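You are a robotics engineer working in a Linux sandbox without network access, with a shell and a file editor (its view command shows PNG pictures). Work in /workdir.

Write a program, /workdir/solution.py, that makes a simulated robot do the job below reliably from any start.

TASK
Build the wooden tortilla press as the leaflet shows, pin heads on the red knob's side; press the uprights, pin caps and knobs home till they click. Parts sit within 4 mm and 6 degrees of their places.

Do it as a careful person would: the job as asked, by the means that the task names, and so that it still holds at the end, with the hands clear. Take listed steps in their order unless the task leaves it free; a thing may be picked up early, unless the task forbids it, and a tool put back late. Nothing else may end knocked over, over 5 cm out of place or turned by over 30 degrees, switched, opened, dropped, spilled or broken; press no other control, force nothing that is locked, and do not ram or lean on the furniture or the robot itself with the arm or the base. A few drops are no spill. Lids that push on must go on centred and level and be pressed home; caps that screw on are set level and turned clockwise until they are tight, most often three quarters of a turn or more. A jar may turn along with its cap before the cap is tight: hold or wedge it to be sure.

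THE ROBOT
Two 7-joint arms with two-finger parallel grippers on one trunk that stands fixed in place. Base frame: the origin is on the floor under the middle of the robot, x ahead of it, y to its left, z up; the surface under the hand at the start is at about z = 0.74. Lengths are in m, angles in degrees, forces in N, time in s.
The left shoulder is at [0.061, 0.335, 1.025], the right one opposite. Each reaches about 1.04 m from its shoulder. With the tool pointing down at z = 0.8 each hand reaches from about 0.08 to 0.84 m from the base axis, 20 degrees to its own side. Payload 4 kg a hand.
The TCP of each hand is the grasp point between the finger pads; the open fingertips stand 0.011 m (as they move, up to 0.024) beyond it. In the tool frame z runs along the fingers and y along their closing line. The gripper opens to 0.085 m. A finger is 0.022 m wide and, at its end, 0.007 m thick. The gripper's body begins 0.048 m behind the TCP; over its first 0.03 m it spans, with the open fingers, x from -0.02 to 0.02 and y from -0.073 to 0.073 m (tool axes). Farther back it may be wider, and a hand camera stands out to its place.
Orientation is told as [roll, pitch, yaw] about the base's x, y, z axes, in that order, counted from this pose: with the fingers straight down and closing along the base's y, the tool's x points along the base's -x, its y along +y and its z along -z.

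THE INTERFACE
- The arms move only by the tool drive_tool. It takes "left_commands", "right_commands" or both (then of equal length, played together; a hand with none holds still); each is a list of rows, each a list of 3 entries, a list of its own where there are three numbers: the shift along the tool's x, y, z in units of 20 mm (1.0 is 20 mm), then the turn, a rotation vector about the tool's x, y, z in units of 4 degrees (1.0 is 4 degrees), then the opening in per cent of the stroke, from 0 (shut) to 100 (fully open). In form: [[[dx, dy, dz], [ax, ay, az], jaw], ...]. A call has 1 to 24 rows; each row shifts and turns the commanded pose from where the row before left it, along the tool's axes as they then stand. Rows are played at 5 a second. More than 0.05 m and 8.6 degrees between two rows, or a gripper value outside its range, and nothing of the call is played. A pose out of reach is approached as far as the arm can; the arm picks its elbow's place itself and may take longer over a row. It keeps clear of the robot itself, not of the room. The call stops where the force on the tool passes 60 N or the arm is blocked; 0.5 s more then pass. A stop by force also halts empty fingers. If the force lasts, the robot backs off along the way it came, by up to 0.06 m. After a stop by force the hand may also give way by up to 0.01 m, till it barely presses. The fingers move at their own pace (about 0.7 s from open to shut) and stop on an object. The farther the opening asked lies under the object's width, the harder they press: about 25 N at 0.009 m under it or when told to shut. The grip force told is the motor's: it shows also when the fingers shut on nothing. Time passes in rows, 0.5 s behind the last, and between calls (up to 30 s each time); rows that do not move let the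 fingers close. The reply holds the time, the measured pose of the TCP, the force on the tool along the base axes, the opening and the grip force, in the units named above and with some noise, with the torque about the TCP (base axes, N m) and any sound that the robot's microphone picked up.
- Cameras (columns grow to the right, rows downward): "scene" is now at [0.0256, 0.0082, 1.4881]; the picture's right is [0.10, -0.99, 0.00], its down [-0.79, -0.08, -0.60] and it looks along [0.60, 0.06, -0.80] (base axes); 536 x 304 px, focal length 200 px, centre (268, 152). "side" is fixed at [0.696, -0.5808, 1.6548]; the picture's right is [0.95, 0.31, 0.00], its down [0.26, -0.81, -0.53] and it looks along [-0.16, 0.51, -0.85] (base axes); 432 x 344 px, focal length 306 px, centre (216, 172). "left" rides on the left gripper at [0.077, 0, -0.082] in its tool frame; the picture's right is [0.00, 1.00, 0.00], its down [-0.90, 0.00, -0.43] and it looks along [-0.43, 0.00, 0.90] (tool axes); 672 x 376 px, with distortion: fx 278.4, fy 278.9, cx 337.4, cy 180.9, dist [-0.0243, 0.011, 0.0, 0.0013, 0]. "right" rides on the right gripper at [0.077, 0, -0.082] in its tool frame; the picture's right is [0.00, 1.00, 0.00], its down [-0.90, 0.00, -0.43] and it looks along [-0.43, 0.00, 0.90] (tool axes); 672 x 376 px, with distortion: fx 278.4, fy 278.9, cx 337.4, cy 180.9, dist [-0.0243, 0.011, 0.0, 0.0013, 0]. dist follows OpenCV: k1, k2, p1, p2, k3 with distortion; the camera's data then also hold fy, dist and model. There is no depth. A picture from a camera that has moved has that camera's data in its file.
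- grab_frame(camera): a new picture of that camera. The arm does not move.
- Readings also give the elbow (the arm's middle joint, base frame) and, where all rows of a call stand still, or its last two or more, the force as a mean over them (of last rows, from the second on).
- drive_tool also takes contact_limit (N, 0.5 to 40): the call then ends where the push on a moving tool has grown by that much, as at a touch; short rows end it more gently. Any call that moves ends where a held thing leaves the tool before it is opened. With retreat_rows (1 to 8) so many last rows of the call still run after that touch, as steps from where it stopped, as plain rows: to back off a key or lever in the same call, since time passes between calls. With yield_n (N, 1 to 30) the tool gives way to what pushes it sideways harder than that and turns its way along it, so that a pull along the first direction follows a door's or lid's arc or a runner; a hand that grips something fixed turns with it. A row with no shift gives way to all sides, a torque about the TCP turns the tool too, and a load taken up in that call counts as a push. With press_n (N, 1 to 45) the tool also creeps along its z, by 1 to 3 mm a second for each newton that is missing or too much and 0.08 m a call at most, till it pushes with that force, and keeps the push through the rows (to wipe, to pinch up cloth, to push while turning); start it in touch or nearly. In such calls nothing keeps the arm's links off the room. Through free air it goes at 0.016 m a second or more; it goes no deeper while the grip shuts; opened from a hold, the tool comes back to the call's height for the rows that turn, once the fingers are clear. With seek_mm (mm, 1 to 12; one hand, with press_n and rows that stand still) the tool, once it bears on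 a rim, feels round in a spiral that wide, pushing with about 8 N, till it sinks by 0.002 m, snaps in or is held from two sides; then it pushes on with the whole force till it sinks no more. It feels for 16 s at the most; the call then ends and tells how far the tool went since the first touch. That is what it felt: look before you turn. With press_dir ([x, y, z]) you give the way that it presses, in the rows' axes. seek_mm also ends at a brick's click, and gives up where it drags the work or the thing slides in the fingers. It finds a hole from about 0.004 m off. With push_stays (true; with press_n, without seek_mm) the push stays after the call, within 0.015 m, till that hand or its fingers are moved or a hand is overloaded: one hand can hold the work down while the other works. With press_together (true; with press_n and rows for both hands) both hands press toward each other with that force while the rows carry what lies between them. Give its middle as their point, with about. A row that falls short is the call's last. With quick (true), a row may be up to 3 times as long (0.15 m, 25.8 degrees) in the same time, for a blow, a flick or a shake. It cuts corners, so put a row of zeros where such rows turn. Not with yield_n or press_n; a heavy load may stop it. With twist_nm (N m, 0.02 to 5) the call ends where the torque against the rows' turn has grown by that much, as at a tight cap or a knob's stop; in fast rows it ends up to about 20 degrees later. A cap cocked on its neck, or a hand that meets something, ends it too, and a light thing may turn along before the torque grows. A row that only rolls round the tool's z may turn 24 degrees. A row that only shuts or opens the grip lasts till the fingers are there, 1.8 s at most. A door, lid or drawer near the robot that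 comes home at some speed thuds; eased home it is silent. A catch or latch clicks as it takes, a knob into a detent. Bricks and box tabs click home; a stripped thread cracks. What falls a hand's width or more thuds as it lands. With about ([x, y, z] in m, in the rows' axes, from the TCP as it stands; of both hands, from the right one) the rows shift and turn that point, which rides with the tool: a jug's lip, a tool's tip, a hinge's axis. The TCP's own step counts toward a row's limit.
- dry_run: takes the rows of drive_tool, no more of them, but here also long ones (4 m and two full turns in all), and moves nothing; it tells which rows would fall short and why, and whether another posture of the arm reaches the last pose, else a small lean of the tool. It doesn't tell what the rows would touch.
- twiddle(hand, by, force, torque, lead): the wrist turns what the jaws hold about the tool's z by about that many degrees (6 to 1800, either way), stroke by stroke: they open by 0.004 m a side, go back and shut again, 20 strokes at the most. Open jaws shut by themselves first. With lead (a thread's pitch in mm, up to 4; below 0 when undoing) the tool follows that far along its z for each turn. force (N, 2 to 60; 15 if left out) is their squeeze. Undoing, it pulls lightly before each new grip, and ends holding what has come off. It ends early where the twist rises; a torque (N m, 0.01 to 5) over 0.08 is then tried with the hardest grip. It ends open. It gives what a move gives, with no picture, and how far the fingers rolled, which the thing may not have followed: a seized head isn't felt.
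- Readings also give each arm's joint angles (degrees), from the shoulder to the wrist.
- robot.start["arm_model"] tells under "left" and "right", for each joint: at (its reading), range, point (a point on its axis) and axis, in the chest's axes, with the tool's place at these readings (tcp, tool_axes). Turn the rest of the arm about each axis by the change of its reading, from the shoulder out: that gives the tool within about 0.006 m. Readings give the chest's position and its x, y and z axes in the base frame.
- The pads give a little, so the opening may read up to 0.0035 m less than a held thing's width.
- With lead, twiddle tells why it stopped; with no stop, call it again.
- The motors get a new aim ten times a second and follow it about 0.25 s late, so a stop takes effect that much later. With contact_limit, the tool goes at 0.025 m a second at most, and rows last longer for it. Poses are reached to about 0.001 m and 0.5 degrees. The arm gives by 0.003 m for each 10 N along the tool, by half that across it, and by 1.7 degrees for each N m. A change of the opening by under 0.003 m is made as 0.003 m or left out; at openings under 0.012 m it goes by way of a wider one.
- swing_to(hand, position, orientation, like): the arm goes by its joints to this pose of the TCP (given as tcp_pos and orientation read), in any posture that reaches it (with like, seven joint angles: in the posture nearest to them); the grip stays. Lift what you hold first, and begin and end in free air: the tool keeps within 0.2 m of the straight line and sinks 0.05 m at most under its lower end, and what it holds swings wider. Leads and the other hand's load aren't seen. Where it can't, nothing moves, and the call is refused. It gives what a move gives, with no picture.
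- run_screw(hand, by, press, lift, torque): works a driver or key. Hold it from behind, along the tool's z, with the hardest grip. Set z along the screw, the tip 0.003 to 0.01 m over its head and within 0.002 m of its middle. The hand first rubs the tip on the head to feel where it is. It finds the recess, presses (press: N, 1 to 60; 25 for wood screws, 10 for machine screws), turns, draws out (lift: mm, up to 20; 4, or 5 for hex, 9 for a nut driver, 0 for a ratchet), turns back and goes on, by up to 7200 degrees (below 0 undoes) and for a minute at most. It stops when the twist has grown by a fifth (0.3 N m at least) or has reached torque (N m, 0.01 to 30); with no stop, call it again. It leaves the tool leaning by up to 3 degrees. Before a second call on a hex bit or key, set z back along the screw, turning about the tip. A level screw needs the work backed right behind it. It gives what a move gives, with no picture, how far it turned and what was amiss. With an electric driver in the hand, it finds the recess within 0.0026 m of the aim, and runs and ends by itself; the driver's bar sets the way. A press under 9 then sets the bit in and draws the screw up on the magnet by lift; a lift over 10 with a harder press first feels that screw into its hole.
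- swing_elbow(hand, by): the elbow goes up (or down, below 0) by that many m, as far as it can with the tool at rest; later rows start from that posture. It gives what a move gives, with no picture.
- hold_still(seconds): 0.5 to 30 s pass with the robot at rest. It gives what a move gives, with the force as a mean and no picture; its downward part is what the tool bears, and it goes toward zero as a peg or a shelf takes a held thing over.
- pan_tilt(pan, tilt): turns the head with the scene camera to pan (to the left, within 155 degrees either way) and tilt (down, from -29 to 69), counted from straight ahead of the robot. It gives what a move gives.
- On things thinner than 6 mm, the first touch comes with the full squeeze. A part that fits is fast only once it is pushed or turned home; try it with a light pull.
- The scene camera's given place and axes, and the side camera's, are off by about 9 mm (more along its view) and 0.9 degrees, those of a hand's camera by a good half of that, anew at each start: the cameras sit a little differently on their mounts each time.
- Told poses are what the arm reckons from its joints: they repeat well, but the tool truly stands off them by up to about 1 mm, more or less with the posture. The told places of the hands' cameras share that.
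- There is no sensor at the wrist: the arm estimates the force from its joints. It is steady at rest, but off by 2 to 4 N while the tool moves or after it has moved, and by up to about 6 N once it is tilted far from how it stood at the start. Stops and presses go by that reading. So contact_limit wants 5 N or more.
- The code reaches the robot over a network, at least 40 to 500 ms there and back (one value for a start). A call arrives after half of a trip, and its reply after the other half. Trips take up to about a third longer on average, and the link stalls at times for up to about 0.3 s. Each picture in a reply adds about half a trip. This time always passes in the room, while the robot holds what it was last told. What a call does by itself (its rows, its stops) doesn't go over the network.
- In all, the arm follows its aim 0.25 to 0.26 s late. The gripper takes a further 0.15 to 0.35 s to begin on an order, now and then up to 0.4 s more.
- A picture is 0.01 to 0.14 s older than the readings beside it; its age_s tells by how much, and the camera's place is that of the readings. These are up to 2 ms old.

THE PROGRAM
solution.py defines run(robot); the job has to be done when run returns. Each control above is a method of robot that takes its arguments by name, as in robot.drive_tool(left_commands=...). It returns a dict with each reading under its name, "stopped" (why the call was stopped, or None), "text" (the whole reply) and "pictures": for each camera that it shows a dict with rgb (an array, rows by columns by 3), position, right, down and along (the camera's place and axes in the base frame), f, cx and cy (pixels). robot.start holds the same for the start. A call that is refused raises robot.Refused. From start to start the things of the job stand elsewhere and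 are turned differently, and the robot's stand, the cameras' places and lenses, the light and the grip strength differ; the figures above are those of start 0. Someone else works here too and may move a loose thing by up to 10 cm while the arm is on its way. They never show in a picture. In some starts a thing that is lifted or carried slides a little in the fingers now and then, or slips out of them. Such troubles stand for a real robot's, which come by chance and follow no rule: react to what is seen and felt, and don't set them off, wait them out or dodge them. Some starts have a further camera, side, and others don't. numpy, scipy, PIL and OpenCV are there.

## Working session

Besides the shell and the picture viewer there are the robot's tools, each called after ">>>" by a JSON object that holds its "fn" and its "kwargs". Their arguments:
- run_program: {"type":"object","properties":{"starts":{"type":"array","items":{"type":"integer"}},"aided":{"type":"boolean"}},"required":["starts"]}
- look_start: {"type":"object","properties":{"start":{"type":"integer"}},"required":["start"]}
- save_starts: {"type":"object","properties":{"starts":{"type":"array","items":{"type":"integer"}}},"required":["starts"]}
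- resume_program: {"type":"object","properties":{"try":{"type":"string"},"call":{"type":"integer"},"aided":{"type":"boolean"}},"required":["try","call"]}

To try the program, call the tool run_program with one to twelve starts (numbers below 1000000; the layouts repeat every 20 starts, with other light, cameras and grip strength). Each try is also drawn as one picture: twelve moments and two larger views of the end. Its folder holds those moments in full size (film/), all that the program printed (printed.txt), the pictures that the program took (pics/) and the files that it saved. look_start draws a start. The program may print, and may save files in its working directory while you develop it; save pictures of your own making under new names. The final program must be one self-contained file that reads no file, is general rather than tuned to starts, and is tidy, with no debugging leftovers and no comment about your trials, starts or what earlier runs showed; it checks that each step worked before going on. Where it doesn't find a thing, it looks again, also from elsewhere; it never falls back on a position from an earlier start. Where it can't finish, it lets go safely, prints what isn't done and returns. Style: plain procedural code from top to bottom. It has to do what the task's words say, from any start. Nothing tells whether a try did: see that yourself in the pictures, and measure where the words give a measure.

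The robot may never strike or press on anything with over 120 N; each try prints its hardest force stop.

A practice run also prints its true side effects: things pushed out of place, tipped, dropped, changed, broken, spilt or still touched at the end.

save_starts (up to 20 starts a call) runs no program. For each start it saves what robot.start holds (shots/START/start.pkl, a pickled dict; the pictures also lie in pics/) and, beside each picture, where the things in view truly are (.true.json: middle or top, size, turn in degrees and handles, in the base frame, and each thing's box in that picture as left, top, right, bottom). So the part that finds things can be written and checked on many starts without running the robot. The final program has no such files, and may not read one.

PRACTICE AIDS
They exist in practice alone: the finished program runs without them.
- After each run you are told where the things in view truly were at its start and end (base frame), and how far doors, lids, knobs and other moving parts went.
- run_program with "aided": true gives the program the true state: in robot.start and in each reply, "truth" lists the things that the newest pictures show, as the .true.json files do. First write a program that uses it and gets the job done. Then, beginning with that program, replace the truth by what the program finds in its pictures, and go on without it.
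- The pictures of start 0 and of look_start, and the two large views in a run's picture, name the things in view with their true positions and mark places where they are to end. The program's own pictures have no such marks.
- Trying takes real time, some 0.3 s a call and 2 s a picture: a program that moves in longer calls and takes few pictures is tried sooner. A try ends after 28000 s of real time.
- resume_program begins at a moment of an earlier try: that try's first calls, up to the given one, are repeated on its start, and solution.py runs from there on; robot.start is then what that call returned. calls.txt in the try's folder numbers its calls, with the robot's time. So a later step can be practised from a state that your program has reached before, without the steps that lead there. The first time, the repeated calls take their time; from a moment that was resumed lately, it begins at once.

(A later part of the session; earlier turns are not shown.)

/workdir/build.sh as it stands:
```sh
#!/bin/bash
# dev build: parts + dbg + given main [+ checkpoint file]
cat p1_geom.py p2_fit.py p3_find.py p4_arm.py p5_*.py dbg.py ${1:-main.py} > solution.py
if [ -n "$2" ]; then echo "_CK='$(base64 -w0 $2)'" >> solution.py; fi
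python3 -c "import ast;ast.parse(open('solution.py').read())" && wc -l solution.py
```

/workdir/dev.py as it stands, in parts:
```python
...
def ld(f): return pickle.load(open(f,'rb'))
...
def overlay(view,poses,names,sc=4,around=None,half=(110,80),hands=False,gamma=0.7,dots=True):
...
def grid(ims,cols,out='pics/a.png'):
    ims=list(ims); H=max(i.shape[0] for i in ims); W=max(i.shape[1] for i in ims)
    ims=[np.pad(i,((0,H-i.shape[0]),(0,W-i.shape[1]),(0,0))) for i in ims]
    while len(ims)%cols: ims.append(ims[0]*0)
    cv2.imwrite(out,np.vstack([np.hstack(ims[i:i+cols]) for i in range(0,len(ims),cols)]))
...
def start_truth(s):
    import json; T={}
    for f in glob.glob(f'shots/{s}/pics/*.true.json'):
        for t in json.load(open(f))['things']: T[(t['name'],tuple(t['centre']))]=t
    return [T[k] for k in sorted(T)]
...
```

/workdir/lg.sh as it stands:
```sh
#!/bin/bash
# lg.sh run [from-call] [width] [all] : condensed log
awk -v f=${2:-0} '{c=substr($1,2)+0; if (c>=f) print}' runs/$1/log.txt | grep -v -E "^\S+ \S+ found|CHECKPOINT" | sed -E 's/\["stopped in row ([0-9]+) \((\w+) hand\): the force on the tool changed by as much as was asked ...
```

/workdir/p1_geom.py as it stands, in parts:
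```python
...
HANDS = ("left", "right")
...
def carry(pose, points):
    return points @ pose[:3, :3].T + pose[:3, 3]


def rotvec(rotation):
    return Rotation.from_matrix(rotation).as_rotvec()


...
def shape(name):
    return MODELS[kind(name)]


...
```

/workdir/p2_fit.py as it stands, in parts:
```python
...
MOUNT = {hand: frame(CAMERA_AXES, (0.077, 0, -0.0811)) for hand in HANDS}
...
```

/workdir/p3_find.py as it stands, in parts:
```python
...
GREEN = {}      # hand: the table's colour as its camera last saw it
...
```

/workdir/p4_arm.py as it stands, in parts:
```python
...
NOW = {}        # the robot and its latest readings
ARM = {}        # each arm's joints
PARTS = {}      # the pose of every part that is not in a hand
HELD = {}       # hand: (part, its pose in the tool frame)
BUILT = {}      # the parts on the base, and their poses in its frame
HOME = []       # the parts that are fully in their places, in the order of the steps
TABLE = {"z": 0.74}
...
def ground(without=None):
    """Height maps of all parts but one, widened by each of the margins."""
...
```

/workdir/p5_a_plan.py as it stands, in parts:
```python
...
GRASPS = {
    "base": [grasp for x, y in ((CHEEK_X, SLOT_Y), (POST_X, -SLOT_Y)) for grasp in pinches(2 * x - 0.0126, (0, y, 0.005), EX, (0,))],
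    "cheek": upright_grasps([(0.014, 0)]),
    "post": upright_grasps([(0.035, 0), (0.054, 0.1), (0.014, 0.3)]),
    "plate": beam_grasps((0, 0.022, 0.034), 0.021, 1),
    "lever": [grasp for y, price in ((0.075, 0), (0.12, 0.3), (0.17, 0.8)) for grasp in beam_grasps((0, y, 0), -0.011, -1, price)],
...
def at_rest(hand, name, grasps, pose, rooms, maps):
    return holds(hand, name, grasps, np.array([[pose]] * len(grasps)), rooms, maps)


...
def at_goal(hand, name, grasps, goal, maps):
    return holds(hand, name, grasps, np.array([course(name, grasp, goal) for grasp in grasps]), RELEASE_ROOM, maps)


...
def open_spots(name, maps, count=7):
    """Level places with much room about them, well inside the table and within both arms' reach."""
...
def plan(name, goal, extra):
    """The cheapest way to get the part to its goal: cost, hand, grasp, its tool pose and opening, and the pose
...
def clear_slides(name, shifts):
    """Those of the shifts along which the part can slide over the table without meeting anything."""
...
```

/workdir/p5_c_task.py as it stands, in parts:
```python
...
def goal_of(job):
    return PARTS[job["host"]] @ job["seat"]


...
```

```bash
cd /workdir; cat main.py; ./build.sh main.py; cat dev.py; cat ed.py
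```

```text
MOST_TROUBLES = 4
2064 solution.py
import pickle,glob,sys,time
def dbg(*a): pass
for _f in ('p1_geom.py','p2_fit.py','p3_find.py','p4_arm.py')+tuple(sorted(glob.glob('p5_*.py'))): exec(compile(open(_f).read(),_f,'exec'))
np.set_printoptions(precision=4,suppress=True,linewidth=170)
def ld(f): return pickle.load(open(f,'rb'))
def tool_of(r,h): return frame(Rotation.from_euler('xyz',r[h+'_orientation'],degrees=True).as_matrix()@TOOL_DOWN,r[h+'_tcp_pos'])
def old_view(f):
    d=ld(f); h='left' if '_left' in f else 'right'
    v=make_view(h,d['pic'],{k:tool_of(d['r'],k) for k in HANDS},{k:d['r'][k+'_finger_gap'] for k in HANDS}); v['file']=f; v['pic']=d['pic']; return v
def overlay(view,poses,names,sc=4,around=None,half=(110,80),hands=False,gamma=0.7,dots=True):
    im=(255*(view['rgb'][:,:,::-1]/255.)**gamma).astype(np.uint8)
    if around is None: c=np.array([336,188]); half=(336,188)
    else: c=np.round(project(view,np.array([around],float))[0][0]).astype(int)
    o=c-half
    M=np.array([[sc,0,-o[0]*sc],[0,sc,-o[1]*sc]],float)
    im=cv2.warpAffine(im,M,(int(2*half[0]*sc),int(2*half[1]*sc)),flags=cv2.INTER_CUBIC)
    for n in names:
        i=visible_edges(view,n,poses)
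        if len(i)==0: continue
        px=project(view,carry(poses[n],shape(n)['at'][i]))[0]
        for p in (px-o)*sc: cv2.circle(im,tuple(np.round(p*8).astype(int)),8 if sc>2 else 5,(255,255,0),-1,cv2.LINE_AA,3)
    if hands:
        for pose,b in hand_solids(view):
            px,l=project(view,carry(pose,b['corners']))
            if l[:,2].min()>0.006: cv2.polylines(im,[cv2.convexHull(((px-o)*sc).astype(np.int32))],True,(0,255,255),1)
    return im
def grid(ims,cols,out='pics/a.png'):
    ims=list(ims); H=max(i.shape[0] for i in ims); W=max(i.shape[1] for i in ims)
    ims=[np.pad(i,((0,H-i.shape[0]),(0,W-i.shape[1]),(0,0))) for i in ims]
    while len(ims)%cols: ims.append(ims[0]*0)
    cv2.imwrite(out,np.vstack([np.hstack(ims[i:i+cols]) for i in range(0,len(ims),cols)]))
NAMES={'tortilla press base':'base','press plate':'plate','press lever':'lever','hinge cheek':'cheek','lever post':'post','long pin':'long pin','short pin':'short pin','pin cap':'cap','small red knob':'red knob','large green knob':'green knob','socket block':'block','parts board':'board','leaflet':'leaflet'}
def truth_poses(things):
    "poses from truth; lying uprights get a guessed roll"
    P={}
    for t in things:
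        if t['name'] not in NAMES: continue
        k=NAMES[t['name']]; n=k
        if k in('cheek','post','cap'): n=k+(' 2' if k+' 1' in P else ' 1')
        R=turn(EZ,t['yaw'])
        if k in('cheek','post') and t['tilt']>45: R=R@turn(EY,90)
        P[n]=frame(at=t['centre'])@R@frame(at=-MODELS[k]['middle'])
    return P
def start_truth(s):
    import json; T={}
    for f in glob.glob(f'shots/{s}/pics/*.true.json'):
        for t in json.load(open(f))['things']: T[(t['name'],tuple(t['centre']))]=t
    return [T[k] for k in sorted(T)]
def view_of(f,use_axes=False):
    d=ld(f); pic=dict(d['pic']); pic['rgb']=cv2.imdecode(pic['rgb'],1); h=d['hand']
    tools={k:tool_of(d['r'],k) for k in HANDS}
    if use_axes: tools[h][:3,:3]=Rotation.from_matrix(np.array([pic['right'],pic['down'],pic['along']]).T@CAMERA_AXES.T).as_matrix()
    v=make_view(h,pic,tools,{k:d['r'][k+'_finger_gap'] for k in HANDS}); v['file']=f; v['d']=d; v['pic']=pic; return v
def views_of(run,pat='*',**k): return [view_of(f,**k) for f in sorted(glob.glob(f'runs/{run}*/v[0-9]*{pat}.pkl'))]
def survey_views(s): return [view_of(f,True) for f in sorted(glob.glob('runs/00[78]_start%d/v*.pkl'%s))]
LAB=ld('labels.pkl')
def places(B):
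    X=turn(EY,90); X2=turn(EY,-90)
    return [('cheek 1',B@shift(-CHEEK_X,SLOT_Y,0)),('cheek 2',B@shift(CHEEK_X,SLOT_Y,0)),('plate',B),('long pin',B@shift(.043,SLOT_Y,.02)@X),('cap 1',B@shift(-.044,SLOT_Y,.02)@X2),('red knob',B@frame(at=PLATE_PEG)),
     ('post 1',B@shift(-POST_X,-SLOT_Y,0)),('post 2',B@shift(POST_X,-SLOT_Y,0)),('lever',B@shift(0,-SLOT_Y,.06)),('short pin',B@shift(.031,-SLOT_Y,.06)@X),('cap 2',B@shift(-.032,-SLOT_Y,.06)@X2),('green knob',B@shift(0,-SLOT_Y,.06)@frame(at=LEVER_PEG))]
def setup(s):
    L,M,T=LAB[s]; F,M=ld('found%d.pkl'%s); MOUNT.update(M); GREEN.clear(); find_table(survey_views(s))
    load_arms(ld('shots/%d/start.pkl'%s)); PARTS.clear(); PARTS.update(L)
    if s in (7,10,18): PARTS.update({k:F[k] for k in('post 1','post 2')})
def state_of(v):
    d=v['d']; MOUNT.update(d['mount']); PARTS.clear(); PARTS.update(d['parts']); TABLE.update(d['table']); HELD.clear(); HELD.update(d['held']); BUILT.clear(); BUILT.update(d.get('built',{}))
    return {**PARTS,**{n:v['tools'][h]@g for h,(n,g) in HELD.items()}}
def vw(run,i): return view_of(glob.glob('runs/%s/v%03d_*.pkl'%(run,i))[0],True)
def show(run,ids,sc=1.2,cols=2,around=None,half=(110,80),names=None,out='pics/a.png'):
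    ims=[]
    for i in ids:
        v=vw(run,i); W=state_of(v); c=None
        if around: c=carry(W[around],shape(around)['middle']) if isinstance(around,str) else around
        ims.append(overlay(v,W,[n for n in W if n!='leaflet' and (names is None or n in names)],sc=sc,around=c,half=half))
    grid(ims,cols,out)
def view_at(run,call):
    for f in sorted(glob.glob('runs/%s/v*.pkl'%run)):
        if ld(f)['call']==call: return view_of(f,True)
def parts_of(name,views,poses,free=None):
    others={n:p for n,p in poses.items() if n not in with_riders(name,poses[name])}; g=with_riders(name,poses[name])
    maps=[evidence(v,shape(name)['colour'],others,carry(poses[name],shape(name)['middle'])[2]+.002) for v in views]
    fitted,((h,c),)=fit(views,{**others,**g},[(list(g),slack(name,poses[name]) if free is None else free)],(4,3,2,1.5,1.5))
    return 'hits %d/%d cov %.2f'%(h,c,coverage(name,fitted[name],views,maps)),fitted
def hitmap(v,W,name,sc=8,half=(40,35),names=None):
    c=carry(W[name],shape(name)['middle']); im=overlay(v,W,[],sc=sc,around=c,half=half)
    o=np.round(project(v,np.array([c]))[0][0]).astype(int)-half
    for n in names or [name]:
        i=visible_edges(v,n,W)
        if not len(i): continue
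        pts=carry(W[n],shape(n)['at'][i])
        off,st,_=match_edges(v,pts,shape(n)['along'][i]@W[n][:3,:3].T,1.5)
        for p,a,s in zip((project(v,pts)[0]-o)*sc,off,st):
            cv2.circle(im,tuple(np.round(p).astype(int)),2,(255,255,0) if s>0.03 and abs(a)<1 else (255,0,255) if s>0.03 else (0,0,255),-1)
    return im
def sub(f,a,b,n=1):
    s=open(f).read(); assert s.count(a)>=1,(f,a); assert n==0 or s.count(a)==1,("many",f,a); open(f,'w').write(s.replace(a,b))
def between(f,a,b,new):
    s=open(f).read(); i=s.index(a); j=s.index(b,i) if b else len(s); open(f,'w').write(s[:i]+new+s[j:])
```

>>> {"fn": "run_program", "kwargs": {"starts": [0,2], "aided": true}}

```text
start 0: the program ran to its end; ended at 1255 s after 687 calls; force stops 0; side effects: none; picture: runs/017_start0/film.png
truly, at the start (base frame, m): tortilla press base middle [0.629, -0.008, 0.756], turned -83.0 degrees; long pin middle [0.556, -0.373, 0.802], turned -78.0 degrees; short pin middle [0.568, -0.429, 0.79], turned -78.0 degrees; press plate middle [0.537, 0.31, 0.769], turned -119.0 degrees; press lever middle [0.529, 0.141, 0.765], turned -92.0 degrees; hinge cheek middle [0.722, -0.244, 0.749], turned -75.0 degrees; hinge cheek middle [0.674, -0.152, 0.749], turned 28.0 degrees; lever post middle [0.701, -0.397, 0.749], turned 95.0 degrees; lever post middle [0.641, -0.413, 0.798], turned -78.0 degrees; pin cap middle [0.544, -0.318, 0.776], turned -78.0 degrees; pin cap middle [0.532, -0.263, 0.776], turned -78.0 degrees; small red knob middle [0.475, -0.306, 0.782], turned -78.0 degrees; large green knob middle [0.497, -0.408, 0.786], turned -78.0 degrees; socket block middle [0.555, -0.345, 0.754], turned -78.0 degrees; parts board middle [0.582, 0.278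, 0.743], turned -87.0 degrees
truly, at the end (base frame, m): tortilla press base middle [0.552, -0.008, 0.756], turned -83.0 degrees; long pin middle [0.661, 0.004, 0.792], turned -174.0 degrees; short pin middle [0.443, -0.022, 0.831], turned 7.0 degrees; press plate middle [0.572, -0.004, 0.795], turned -84.0 degrees; press lever middle [0.561, -0.007, 0.838], turned -83.0 degrees; hinge cheek middle [0.665, -0.028, 0.782], turned 97.0 degrees; hinge cheek middle [0.657, 0.04, 0.782], turned 97.0 degrees; lever post middle [0.44, 0.001, 0.802], turned 97.0 degrees; lever post middle [0.445, -0.043, 0.802], turned -83.0 degrees; pin cap middle [0.438, 0.019, 0.831], turned -173.0 degrees; pin cap middle [0.655, 0.057, 0.792], turned -173.0 degrees; small red knob middle [0.501, -0.07, 0.807], turned -72.0 degrees; large green knob middle [0.669, 0.007, 0.863], turned -72.0 degrees
Trouble: the green knob isn't where it was
The press is built.

start 2: the program ran to its end; ended at 801 s after 436 calls; force stops 0; side effects: none; picture: runs/017_start2/film.png
truly, at the start (base frame, m): tortilla press base middle [0.661, -0.069, 0.756], turned -94.0 degrees; long pin middle [0.62, -0.388, 0.802], turned -90.0 degrees; short pin middle [0.62, -0.445, 0.79], turned -90.0 degrees; press plate middle [0.601, 0.267, 0.769], turned -85.0 degrees; press lever middle [0.636, 0.094, 0.764], turned -90.0 degrees; hinge cheek middle [0.773, -0.288, 0.749], turned 143.0 degrees; hinge cheek middle [0.708, -0.219, 0.749], turned 130.0 degrees; lever post middle [0.752, -0.349, 0.749], turned -89.0 degrees; lever post middle [0.778, -0.46, 0.749], turned 40.0 degrees; pin cap middle [0.62, -0.332, 0.776], turned -90.0 degrees; pin cap middle [0.62, -0.275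, 0.776], turned -90.0 degrees; small red knob middle [0.555, -0.305, 0.782], turned -90.0 degrees; large green knob middle [0.555, -0.41, 0.786], turned -90.0 degrees; socket block middle [0.625, -0.36, 0.754], turned -90.0 degrees; parts board middle [0.604, 0.232, 0.743], turned -85.0 degrees
truly, at the end (base frame, m): tortilla press base middle [0.661, -0.069, 0.756], turned -94.0 degrees; long pin middle [0.62, -0.388, 0.802], turned -90.0 degrees; short pin middle [0.62, -0.445, 0.79], turned -90.0 degrees; press plate middle [0.601, 0.267, 0.769], turned -85.0 degrees; press lever middle [0.636, 0.094, 0.764], turned -90.0 degrees; hinge cheek middle [0.773, -0.288, 0.749], turned 143.0 degrees; hinge cheek middle [0.482, -0.225, 0.749], turned 134.0 degrees; lever post middle [0.752, -0.349, 0.749], turned -89.0 degrees; lever post middle [0.778, -0.46, 0.749], turned 40.0 degrees; pin cap middle [0.62, -0.332, 0.776], turned -90.0 degrees; pin cap middle [0.62, -0.275, 0.776], turned -90.0 degrees; small red knob middle [0.555, -0.305, 0.782], turned -90.0 degrees; large green knob middle [0.555, -0.41, 0.786], turned -90.0 degrees
Trouble: no good grip on a cheek is found
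Trouble: no good grip on a cheek is found
Trouble: no good grip on a cheek is found
Trouble: no good grip on a cheek is found
Not done: cheek, cheek, plate, long pin, cap, red knob, post, post, lever, short pin, cap, green knob
```

View /workdir/runs/017_start0/film.png

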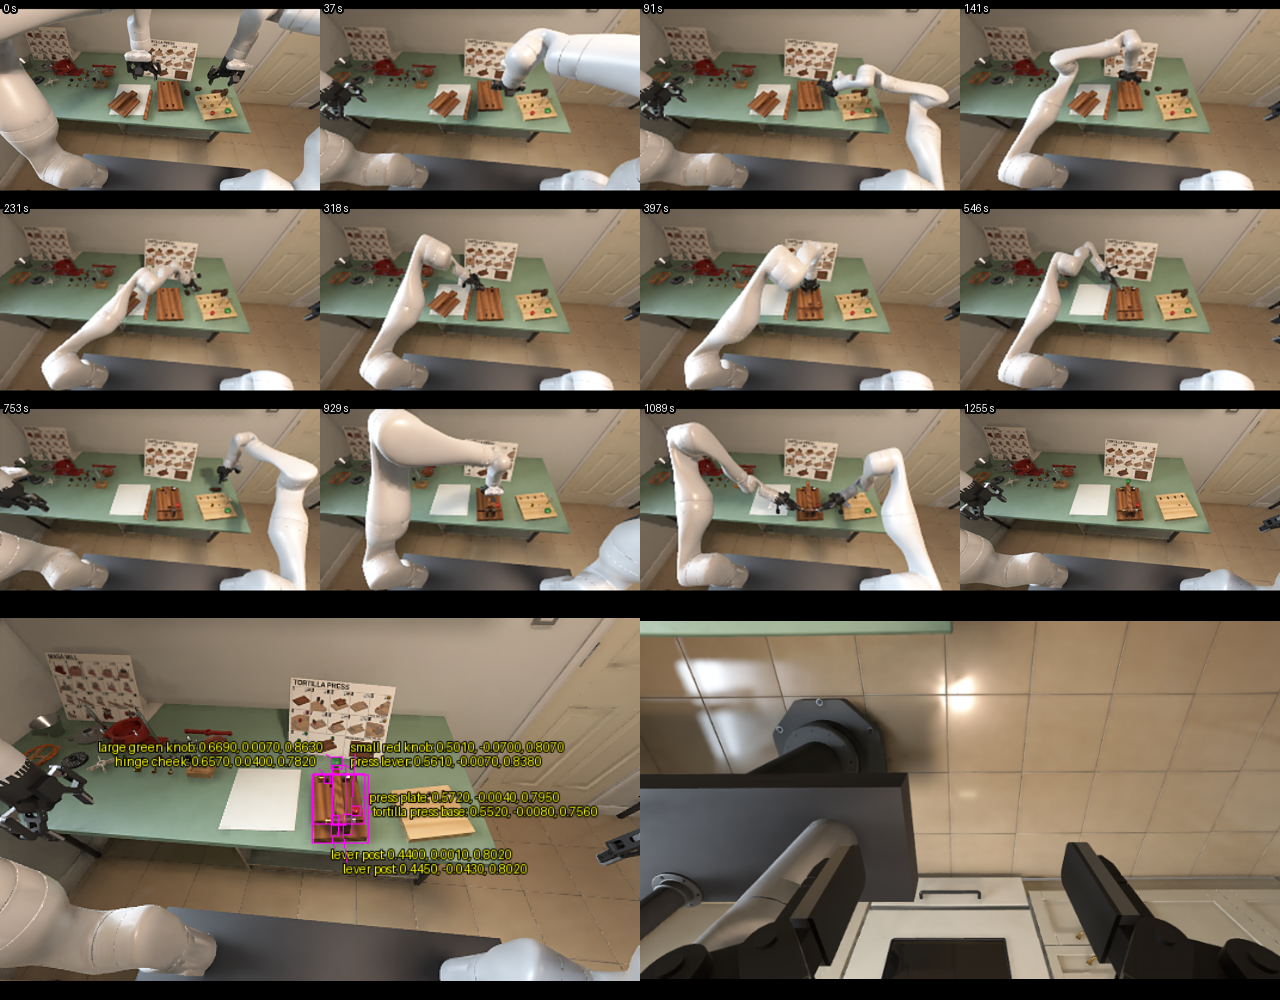

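```bash
cd /workdir; ./lg.sh 017_start0 300 200; echo; ./lg.sh 017_start2 0 160 | head -40
```

```text
[304 581s/75] felt [-0.7 -0.2 3. ] [-0. 0.2] [0. 4. -0.6]
[305 584s/75] {} ['heard: snap']
[305 584s/75] squeeze 14 (([-4.9, 12.1, 0.5]), ([0.9, -6.9, 0. ]), ([0.6603, 0.0762, 0.805 ])) (([-2.7, -14.4, 0.8]), ([-0.9, 6.9, -0. ]), ([0.6732, -0.0744, 0.8011]))
[314 597s/75] sits cap 1 [-1.3 -0.2 1.1] [-0.2 0.1] cap 1 err [-0.2 -0. -0.1] tilt 90/90
[314 597s/75] STEP 5 red knob
[314 597s/77] take red knob left cost 0.3567 lean 15 15 open 0.042 False
[321 613s/77] confirm red knob 0.5496 [0.5 0. ]
[332 630s/78] grip red knob 0.5032 [0.1 0. 0.7] [0. 1. 0.]
[332 630s/78] bring red knob 0.1802 0.036 14
[347 654s/80] {'contact_limit': 7} [touch 4]
[347 654s/80] felt [-0.1 -0.2 1.8] [-0.1 -0.1] [-0.1 -1.9 2. ]
[348 656s/80] {'press_n': 36} ['heard: snap']
[348 656s/80] pressed home [2.5 -0.4 -8.6] [-0.8 -0.1] [-10.1 6.1 36.3]
[353 664s/80] sits red knob [-0.7 -0.7 -0.9] [-0. -0.] red knob err [-0.4 1.3 -2.5] tilt 0/0
[353 664s/80] STEP 6 post
[353 664s/81] take post 1 right cost 0.5802 lean 15 15 open 0.032 False
[371 698s/82] bring post 1 0.2521 0.026 15
[385 721s/83] {'contact_limit': 7} [touch 5]
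[385 721s/83] felt [0.1 0.3 1.7] [0.1 -0.1] [-2.1 -0.7 1.5]
[386 724s/83] {'press_n': 36} ['heard: snap']
[386 724s/83] pressed home [0.4 2.8 -17.5] [0. -1.] [-0.7 -4.1 23.2]
[391 732s/84] sits post 1 [0.1 -0.2 0. ] [0. -0.] post 1 err [-0.5 -0.7 0.3] tilt 0/0
[391 732s/84] STEP 7 post
[391 732s/84] drag post 2 [0.0217 0.0125 0. ]
[394 742s/85] poke post 2 right 0 0.1706
[398 747s/85] {'contact_limit': 5} [touch 3]
[404 756s/89] take post 2 right cost 1.9178 lean 90 0 open 0.05 True
[429 797s/91] take post 2 right cost 0.6259 lean 45 45 open 0.05 False
[434 804s/92] confirm post 2 0.5963 [0.5 0. ]
[445 822s/92] bring post 2 0.2747 0.044 45
[463 862s/94] felt [-0. 0.7 1.2] [-0.3 -0.3] [-2.1 0. 5.5]
[464 864s/94] {'press_n': 36} ['heard: snap']
[464 864s/94] pressed home [0.3 1. -7.3] [-0.9 -0.8] [-8.6 -3.9 35.6]
[469 872s/94] sits post 2 [-0.3 0.3 1.3] [-0. 0.] post 2 err [-0.1 0.8 1.1] tilt 0/0
[469 872s/94] STEP 8 lever
[469 872s/94] take lever left cost 0.7843 lean 15 15 open 0.038 False
[490 914s/96] bring lever 0.4519 0.032 15
[504 942s/97] confirm base 0.5332 [0.4 0.1]
[506 947s/97] felt [0.4 -0.3 1.2] [-0.2 0. -0.1] [-1.1 -0.3 3.2]
[511 954s/98] sits lever [0.2 -0.5 1.3] [-0.3 0. -0. ] lever err [-1. -0.1 0.3] tilt 0/0
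[511 954s/98] STEP 9 short pin
[511 954s/99] take short pin left cost 1.1921 lean 75 75 open 0.036 False
[526 981s/100] bring short pin 1.05 0.03 15
[538 1003s/101] felt [0.5 -0.3 9.3] [-0.2 0.1] [-1. -2.2 0.1]
[544 1011s/102] sits short pin [-0.2 -0.6 10.4] [0. -0.] short pin err [-0.6 -0.2 1. ] tilt 90/90
[547 1018s/102] poke short pin left 33 1.1378
[552 1024s/103] pushed [0. 0. 0.7] [0. -0.] [1.6 -4.1 0.7]
[557 1030s/103] sits short pin [0.3 -0.2 0.6] [0. -0.] short pin err [-0.6 0.4 0.3] tilt 90/90
[557 1030s/103] STEP 10 cap
[557 1030s/105] take cap 2 left cost 2.6841 lean 30 30 open 0.036 False
[562 1040s/105] confirm cap 2 0.5276 [0.8 0. ]
[572 1055s/106] bring cap 2 1.0701 0.03 64
[578 1074s/106] poke short pin right 69 1.1715
[585 1083s/107] pushed [0. 0. 0.3] [0. 0.] [-0.5 -5.2 0.2]
[587 1084s/107] grip cap 2 0.4688 [-0.2 0. 0.1] [0. 0.2 0. ]
[587 1084s/108] grip again cap 2 0.4876 [3. -0. -5.6] [0. 1.3 0. ] 3.4228
[595 1096s/108] grip cap 2 0.4876 [-0.2 0. -0.1] [0. 0.1 0. ]
[595 1096s/109] grip again cap 2 0.4942 [-2.8 0.1 3.4] [0.1 0.9 0. ] 1.6179
[599 1104s/109] felt [-0.6 0.4 1.9] [0.3 0.3] [-1.5 4.4 -0.4]
[600 1106s/109] {} ['heard: snap']
[600 1106s/109] squeeze 14 (([-5.9, 15.1, 2.5]), ([0.9, -6.9, 0. ]), ([0.4395, 0.039 , 0.8379])) (([-1.1, -18. , 1.8]), ([-0.9, 6.9, -0. ]), ([0.4532, -0.0913, 0.8338]))
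[609 1120s/110] confirm base 0.5934 [0.8 0.2]
[609 1120s/110] sits cap 2 [-0.9 -0.3 0.1] [0.2 0.2] cap 2 err [1.2 -1.6 -0.3] tilt 89/90
[609 1120s/110] STEP 11 green knob
[609 1120s/110] take green knob right cost 0.2736 lean 52 52 open 0.0556 False
[616 1134s/111] confirm green knob 0.3585 [0.9 0.1]
[616 1134s/111] TROUBLE the green knob isn't where it was
[647 1182s/117] STEP 11 green knob
[647 1182s/117] take green knob right cost 0.3236 lean 15 15 open 0.0556 False
[663 1211s/118] bring green knob 0.1866 0.0496 16
[667 1218s/119] grip green knob 0.5372 [0.4 0. -0.2] [-0. -0.4 -0. ]
[678 1236s/120] felt [-0.1 0.2 2.3] [-0.2 -0.1] [-0.9 0.8 4.1]
[679 1239s/120] {'press_n': 36} ['heard: snap']
[679 1239s/120] pressed home [-2.8 1.9 -11.1] [0.6 -0.6] [-7.2 -3.9 33.9]
[684 1246s/121] sits green knob [-0.2 0.2 0.3] [-0. -0.] green knob err [0.1 -1. 0.2] tilt 0/0

[0 0s/1] start
[32 49s/6] confirm base 0.5258 [0.1 0. ]
[32 49s/7] confirm block 0.2774 [1.5 179.6]
[70 143s/60] STEP 0 cheek
[70 143s/62] drag cheek 2 [-0.0177 0.0177 0. ]
[75 188s/62] poke cheek 2 right 0 0.1879
[79 193s/63] {'contact_limit': 5} [touch 3]
[85 201s/65] drag cheek 2 [-0.025 0. 0. ]
[88 209s/66] poke cheek 2 right 0 0.099
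[92 214s/66] {'contact_limit': 5} [touch 3]
[98 223s/68] drag cheek 2 [-0.045 0. 0. ]
[101 231s/69] poke cheek 2 right 0 0.0971
[105 236s/69] {'contact_limit': 5} [touch 3]
[111 245s/71] drag cheek 2 [0.025 0. 0. ]
[114 253s/72] poke cheek 2 right 0 0.0799
[118 258s/72] {'contact_limit': 5} [touch 3]
[124 266s/74] drag cheek 2 [-0.025 0. 0. ]
[127 274s/75] poke cheek 2 right 0 0.0752
[131 279s/75] {'contact_limit': 5} [touch 4]
[137 288s/76] TROUBLE no good grip on a cheek is found
[168 333s/82] STEP 0 cheek
[168 333s/84] drag cheek 2 [-0.0241 0.0065 0. ]
[171 346s/84] poke cheek 2 right 0 0.3023
[175 351s/84] {'contact_limit': 5} [touch 3]
[181 359s/87] drag cheek 2 [-0.025 0. 0. ]
[188 390s/88] poke cheek 2 left 20 0.3821
[192 395s/88] {'contact_limit': 5} [touch 4]
[198 404s/90] drag cheek 2 [-0.025 0. 0. ]
[201 411s/91] poke cheek 2 left 20 0.1493
[205 416s/91] {'contact_limit': 5} [touch 3]
[211 425s/93] drag cheek 2 [-0.025 0. 0. ]
[214 432s/93] poke cheek 2 left 20 0.146
[218 437s/93] {'contact_limit': 5} [touch 4]
[224 446s/95] drag cheek 2 [-0.0217 -0.0125 0. ]
[227 452s/95] poke cheek 2 left 20 0.1385
[231 457s/95] {'contact_limit': 5} [touch 4]
[237 466s/95] TROUBLE no good grip on a cheek is found
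[268 515s/101] STEP 0 cheek
[268 515s/102] drag cheek 2 [-0.0217 -0.0125 0. ]
[271 527s/102] poke cheek 2 right 0 0.1664
```

```bash
cd /workdir; cat > t16.py <<'E'
import sys
exec(open('dev.py').read())
def load_ck(run,n):
    d=ld('runs/%s/ck%04d.pkl'%(run,n))
    for k in "PARTS HELD BUILT TABLE MOUNT GREEN ARM NOW".split(): globals()[k].clear(); globals()[k].update(d[k])
    HOME[:]=d['HOME']
    fs=[f for f in sorted(glob.glob('runs/%s/v*.pkl'%run)) if ld(f)['call']<=n]
    NOW.update(ld(fs[-1])['r']); return d['more'].get('steps')
if __name__=='__main__':
    steps=load_ck('017_start2',70)
    for n,p in PARTS.items(): print(n,carry(p,shape(n)['middle']).round(3),np.degrees(rotvec(p[:3,:3])).round(0))
    far = carry(PARTS["base"], shape("base")["corners"])[:, 0].max()
    ways = [np.array([-x, y, 0]) for x in np.arange(far - 0.67, 0.025, -0.015) for y in (0, 0.012, -0.012, 0.03, -0.03)]
    print(far,clear_slides('base',ways)[:3]); print(TABLE['outline'][:,:2].T)
    for h in HANDS:
        print(h,at_rest(h,'base',GRASPS['base'],PARTS['base'],((0.0018,0),),ground('base'))[0])
        print(at_goal(h,'cheek 1',GRASPS['cheek'],goal_of(steps[0]),ground('cheek 1'))[0].min())
E
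python3 t16.py; ./lg.sh 017_start2 0 160 1 | head -30
```

```text
base [ 0.661 -0.069  0.756] [ -0.  -0. -94.]
block [ 0.625 -0.36   0.754] [  0.   0. -90.]
leaflet [ 0.891 -0.084  0.873] [  -0.   -0. -108.]
board [0.604 0.233 0.743] [ 0.  0. 95.]
plate [0.601 0.268 0.77 ] [  0.   0. -85.]
lever [0.638 0.094 0.764] [ 13. -12.  90.]
post 1 [ 0.778 -0.46   0.749] [ 104.   38. -104.]
post 2 [ 0.752 -0.349  0.749] [-70.  69.  70.]
cheek 1 [ 0.773 -0.288  0.749] [ 30.  86. -30.]
cheek 2 [ 0.708 -0.219  0.749] [ 36.  85. -36.]
long pin [ 0.62  -0.388  0.802] [ -0.  -0. -91.]
short pin [ 0.62  -0.445  0.79 ] [ -0.  -0. -90.]
cap 1 [ 0.62  -0.332  0.776] [-0.  0. -1.]
cap 2 [ 0.62  -0.275  0.776] [-0. -0.  0.]
red knob [ 0.555 -0.304  0.782] [ 0.  0. -0.]
green knob [ 0.555 -0.41   0.786] [ 0. -0.  0.]
0.8063970288150943 []
[[ 0.926  0.922  0.906  0.802  0.782  0.438  0.434  0.418  0.418  0.422  0.458  0.926]
 [-0.33   0.35   0.634  0.778  0.794  0.794  0.686 -0.094 -0.506 -0.61  -0.618 -0.618]]
left [   inf    inf 0.2694 0.2462]
0.26939603350820024
right [   inf    inf 0.2763 0.2262]
0.27847570423601264
[0 0s/1] start
[32 49s/6] confirm base 0.5258 [0.1 0. ]
[32 49s/7] confirm block 0.2774 [1.5 179.6]
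[32 49s/15] confirm lever 0.7904 [0.3 1.1]
[58 128s/32] swing_to {'hand': 'left'} []
[70 143s/37] confirm base 0.9761 [0. 0.]
[70 143s/38] confirm block 0.9422 [0.1 0. ]
[70 143s/45] confirm lever 0.7902 [0.4 1.1]
[70 143s/60] STEP 0 cheek
[70 143s/62] drag cheek 2 [-0.0177 0.0177 0. ]
[75 188s/62] poke cheek 2 right 0 0.1879
[77 189s/63] confirm cheek 2 0.8325 [0.2 0.2]
[77 189s/63] sight 14 cheek 2 err [0.3 0.2 0. ] tilt 90/90 
[79 193s/63] {'contact_limit': 5} [touch 3]
[85 201s/63] confirm cheek 2 0.7982 [2. 0.2]
[85 201s/65] drag cheek 2 [-0.025 0. 0. ]
[88 209s/66] poke cheek 2 right 0 0.099
[90 210s/66] confirm cheek 2 0.7268 [0.2 0.2]
[90 210s/66] sight 16 cheek 2 err [0.5 -0. -0. ] tilt 90/90 
[92 214s/66] {'contact_limit': 5} [touch 3]
[98 223s/66] confirm cheek 2 0.7941 [3.8 0. ]
[98 223s/68] drag cheek 2 [-0.045 0. 0. ]
[101 231s/69] poke cheek 2 right 0 0.0971
[103 232s/69] confirm cheek 2 0.7833 [0.3 0.1]
[103 232s/69] sight 18 cheek 2 err [0.1 0.3 -0. ] tilt 90/90 
[105 236s/69] {'contact_limit': 5} [touch 3]
[111 245s/70] confirm cheek 2 0.7667 [3.6 0.6]
[111 245s/71] drag cheek 2 [0.025 0. 0. ]
[114 253s/72] poke cheek 2 right 0 0.0799
[116 254s/72] confirm cheek 2 0.7604 [0.1 0. ]
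```

```bash
cd /workdir; cat > t17.py <<'E'
exec(open('t16.py').read().split("if __name__")[0])
steps=load_ck('017_start2',70)
W=dict(PARTS)
ims=[]
for i in (0,1,2,3,4,5):
    v=vw('017_start2',i); ims.append(overlay(v,W,list(W),sc=0.9))
grid(ims,2)
for n in ('cheek 1','cheek 2'):
    c=plan(n,goal_of(steps[0]),dict.fromkeys(HANDS,0.)); print(n,c['cost'],c['pick'],c['layover'] is not None)
print(open_spots('cheek 2',ground('cheek 2')))
E
python3 t17.py
```

```text
cheek 1 inf inf False
cheek 2 inf inf False
[array([0.47, 0.03, 0.74]), array([ 0.465, -0.05 ,  0.74 ]), array([ 0.475, -0.195,  0.74 ]), array([0.815, 0.28 , 0.74 ]), array([ 0.465, -0.275,  0.74 ]), array([ 0.555, -0.195,  0.74 ]), array([ 0.465, -0.36 ,  0.74 ])]
```

View /workdir/pics/a.png

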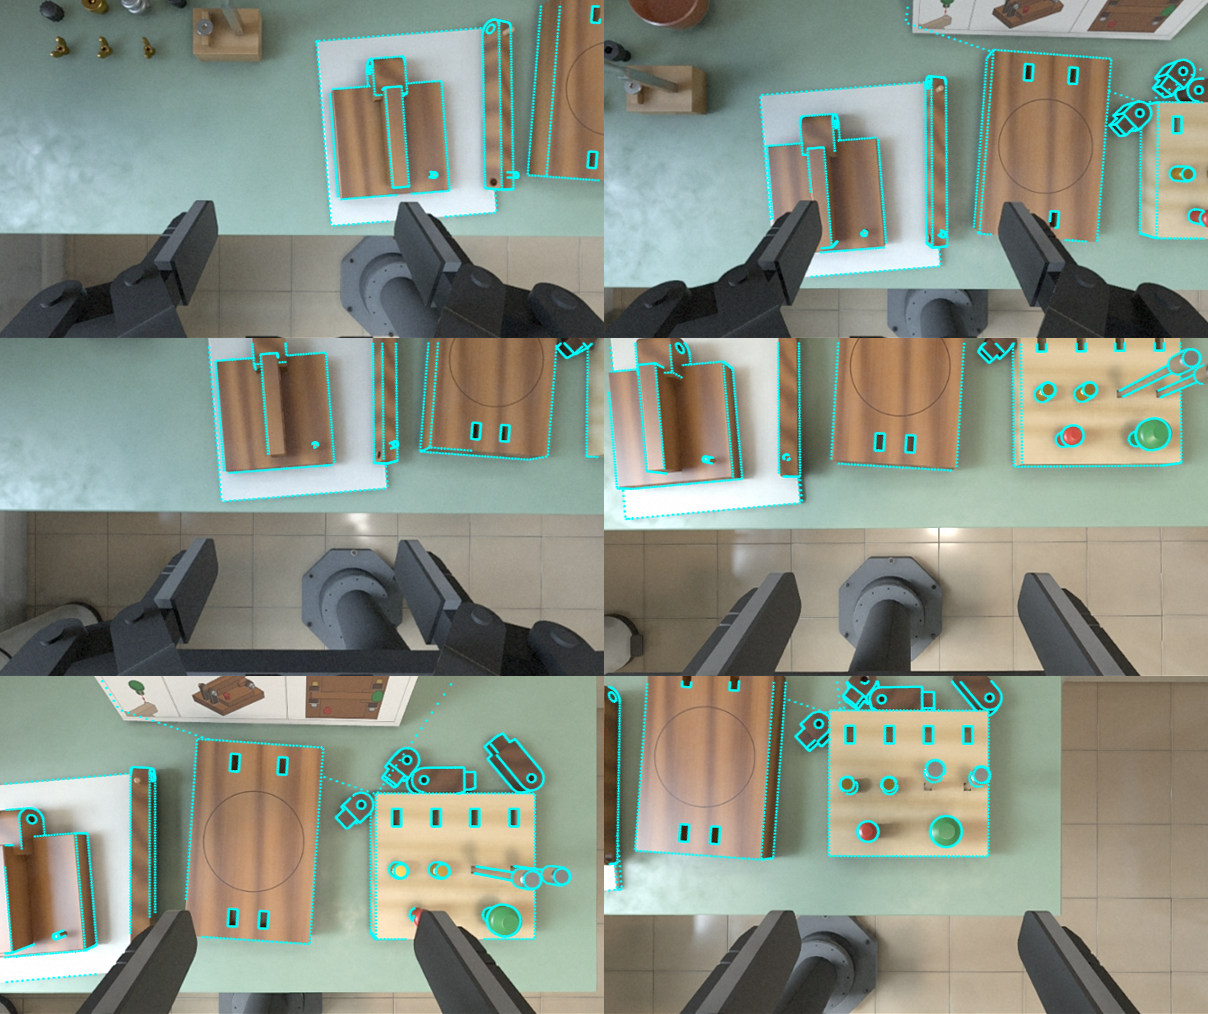

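```bash
cd /workdir; cat > t18.py <<'E'
exec(open('t16.py').read().split("if __name__")[0])
for s in range(20):
    T={t['name']:t for t in start_truth(s)}
    l=T.get('leaflet'); b=T['tortilla press base']; v=T['press lever']
    F,M=ld('found%d.pkl'%s); p=F.get('leaflet')
    print(s,'leaf',l and (np.round(l['centre'],3),l['yaw'],l['tilt'],np.round(l['size'],3)),'found',None if p is None else (carry(p,shape('leaflet')['middle']).round(3),round(np.degrees(np.arctan2(p[1,0],p[0,0])))),'base',np.round(b['centre'][:2],2),b['yaw'],'lever',v['centre'][2],v['tilt'])
steps=load_ck('017_start2',70)
W=dict(PARTS); ims=[]
for i in (0,2,3):
    v=vw('017_start2',i); ims.append(overlay(v,W,[],sc=5,around=carry(W['lever'],np.array([0,.22,0])),half=(40,40)))
for i in (0,1,4):
    v=vw('017_start2',i); ims.append(overlay(v,W,[],sc=5,around=carry(W['lever'],np.array([0,.02,0])),half=(40,40)))
grid(ims,3)
E
python3 t18.py
```

```text
0 leaf None found (array([0.931, 0.007, 0.873]), -96) base [ 0.63 -0.01] -83.0 lever 0.765 0
1 leaf None found (array([0.913, 0.077, 0.873]), -68) base [0.68 0.1 ] 97.0 lever 0.765 0
2 leaf None found (array([ 0.893, -0.091,  0.873]), -108) base [ 0.66 -0.07] -94.0 lever 0.764 15
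3 leaf (array([ 0.822, -0.054,  0.873]), -89.0, 0, array([0.42 , 0.193, 0.265])) found (array([ 0.825, -0.053,  0.873]), -88) base [ 0.5  -0.06] 81.0 lever 0.765 0
4 leaf (array([0.916, 0.031, 0.873]), -87.0, 0, array([0.42 , 0.193, 0.265])) found (array([0.919, 0.035, 0.873]), -88) base [0.6  0.02] -113.0 lever 0.765 0
5 leaf (array([0.829, 0.061, 0.873]), -98.0, 0, array([0.42 , 0.193, 0.265])) found (array([0.839, 0.063, 0.873]), -96) base [ 0.52 -0.  ] -96.0 lever 0.763 6
6 leaf None found (array([0.99 , 0.063, 0.873]), -100) base [0.66 0.07] 5.0 lever 0.765 0
7 leaf (array([0.823, 0.014, 0.873]), -89.0, 0, array([0.42 , 0.193, 0.265])) found (array([0.829, 0.01 , 0.873]), -88) base [0.48 0.01] -94.0 lever 0.765 0
8 leaf None found (array([0.851, 0.117, 0.873]), -84) base [0.5  0.04] 98.0 lever 0.765 0
9 leaf (array([0.741, 0.211, 0.873]), -88.0, 0, array([0.42 , 0.193, 0.265])) found (array([0.744, 0.212, 0.873]), -88) base [0.44 0.14] -78.0 lever 0.765 0
10 leaf (array([0.854, 0.113, 0.873]), -78.0, 0, array([0.42 , 0.193, 0.265])) found (array([0.857, 0.119, 0.873]), -76) base [0.54 0.02] -90.0 lever 0.762 7
11 leaf (array([0.784, 0.09 , 0.873]), -98.0, 0, array([0.42 , 0.193, 0.265])) found (array([0.789, 0.087, 0.873]), -96) base [0.43 0.11] -91.0 lever 0.765 0
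12 leaf None found (array([0.891, 0.127, 0.873]), -80) base [0.58 0.1 ] -92.0 lever 0.765 0
13 leaf (array([0.797, 0.079, 0.873]), -88.0, 0, array([0.42 , 0.193, 0.265])) found (array([0.799, 0.074, 0.873]), -88) base [ 0.48 -0.01] -88.0 lever 0.765 0
14 leaf (array([0.792, 0.02 , 0.873]), -99.0, 0, array([0.42 , 0.193, 0.265])) found (array([0.802, 0.006, 0.873]), -100) base [ 0.46 -0.08] -106.0 lever 0.765 0
15 leaf None found (array([0.902, 0.022, 0.873]), -96) base [ 0.56 -0.01] -93.0 lever 0.765 0
16 leaf None found (array([ 0.941, -0.023,  0.873]), -84) base [0.62 0.  ] -100.0 lever 0.765 0
17 leaf None found (array([0.992, 0.206, 0.873]), -76) base [0.68 0.16] 89.0 lever 0.765 0
18 leaf (array([0.841, 0.007, 0.873]), -105.0, 0, array([0.42 , 0.193, 0.265])) found (array([0.84 , 0.007, 0.873]), -104) base [0.51 0.05] -80.0 lever 0.765 0
19 leaf None found (array([0.936, 0.053, 0.873]), -80) base [ 0.59 -0.02] 105.0 lever 0.765 0
```

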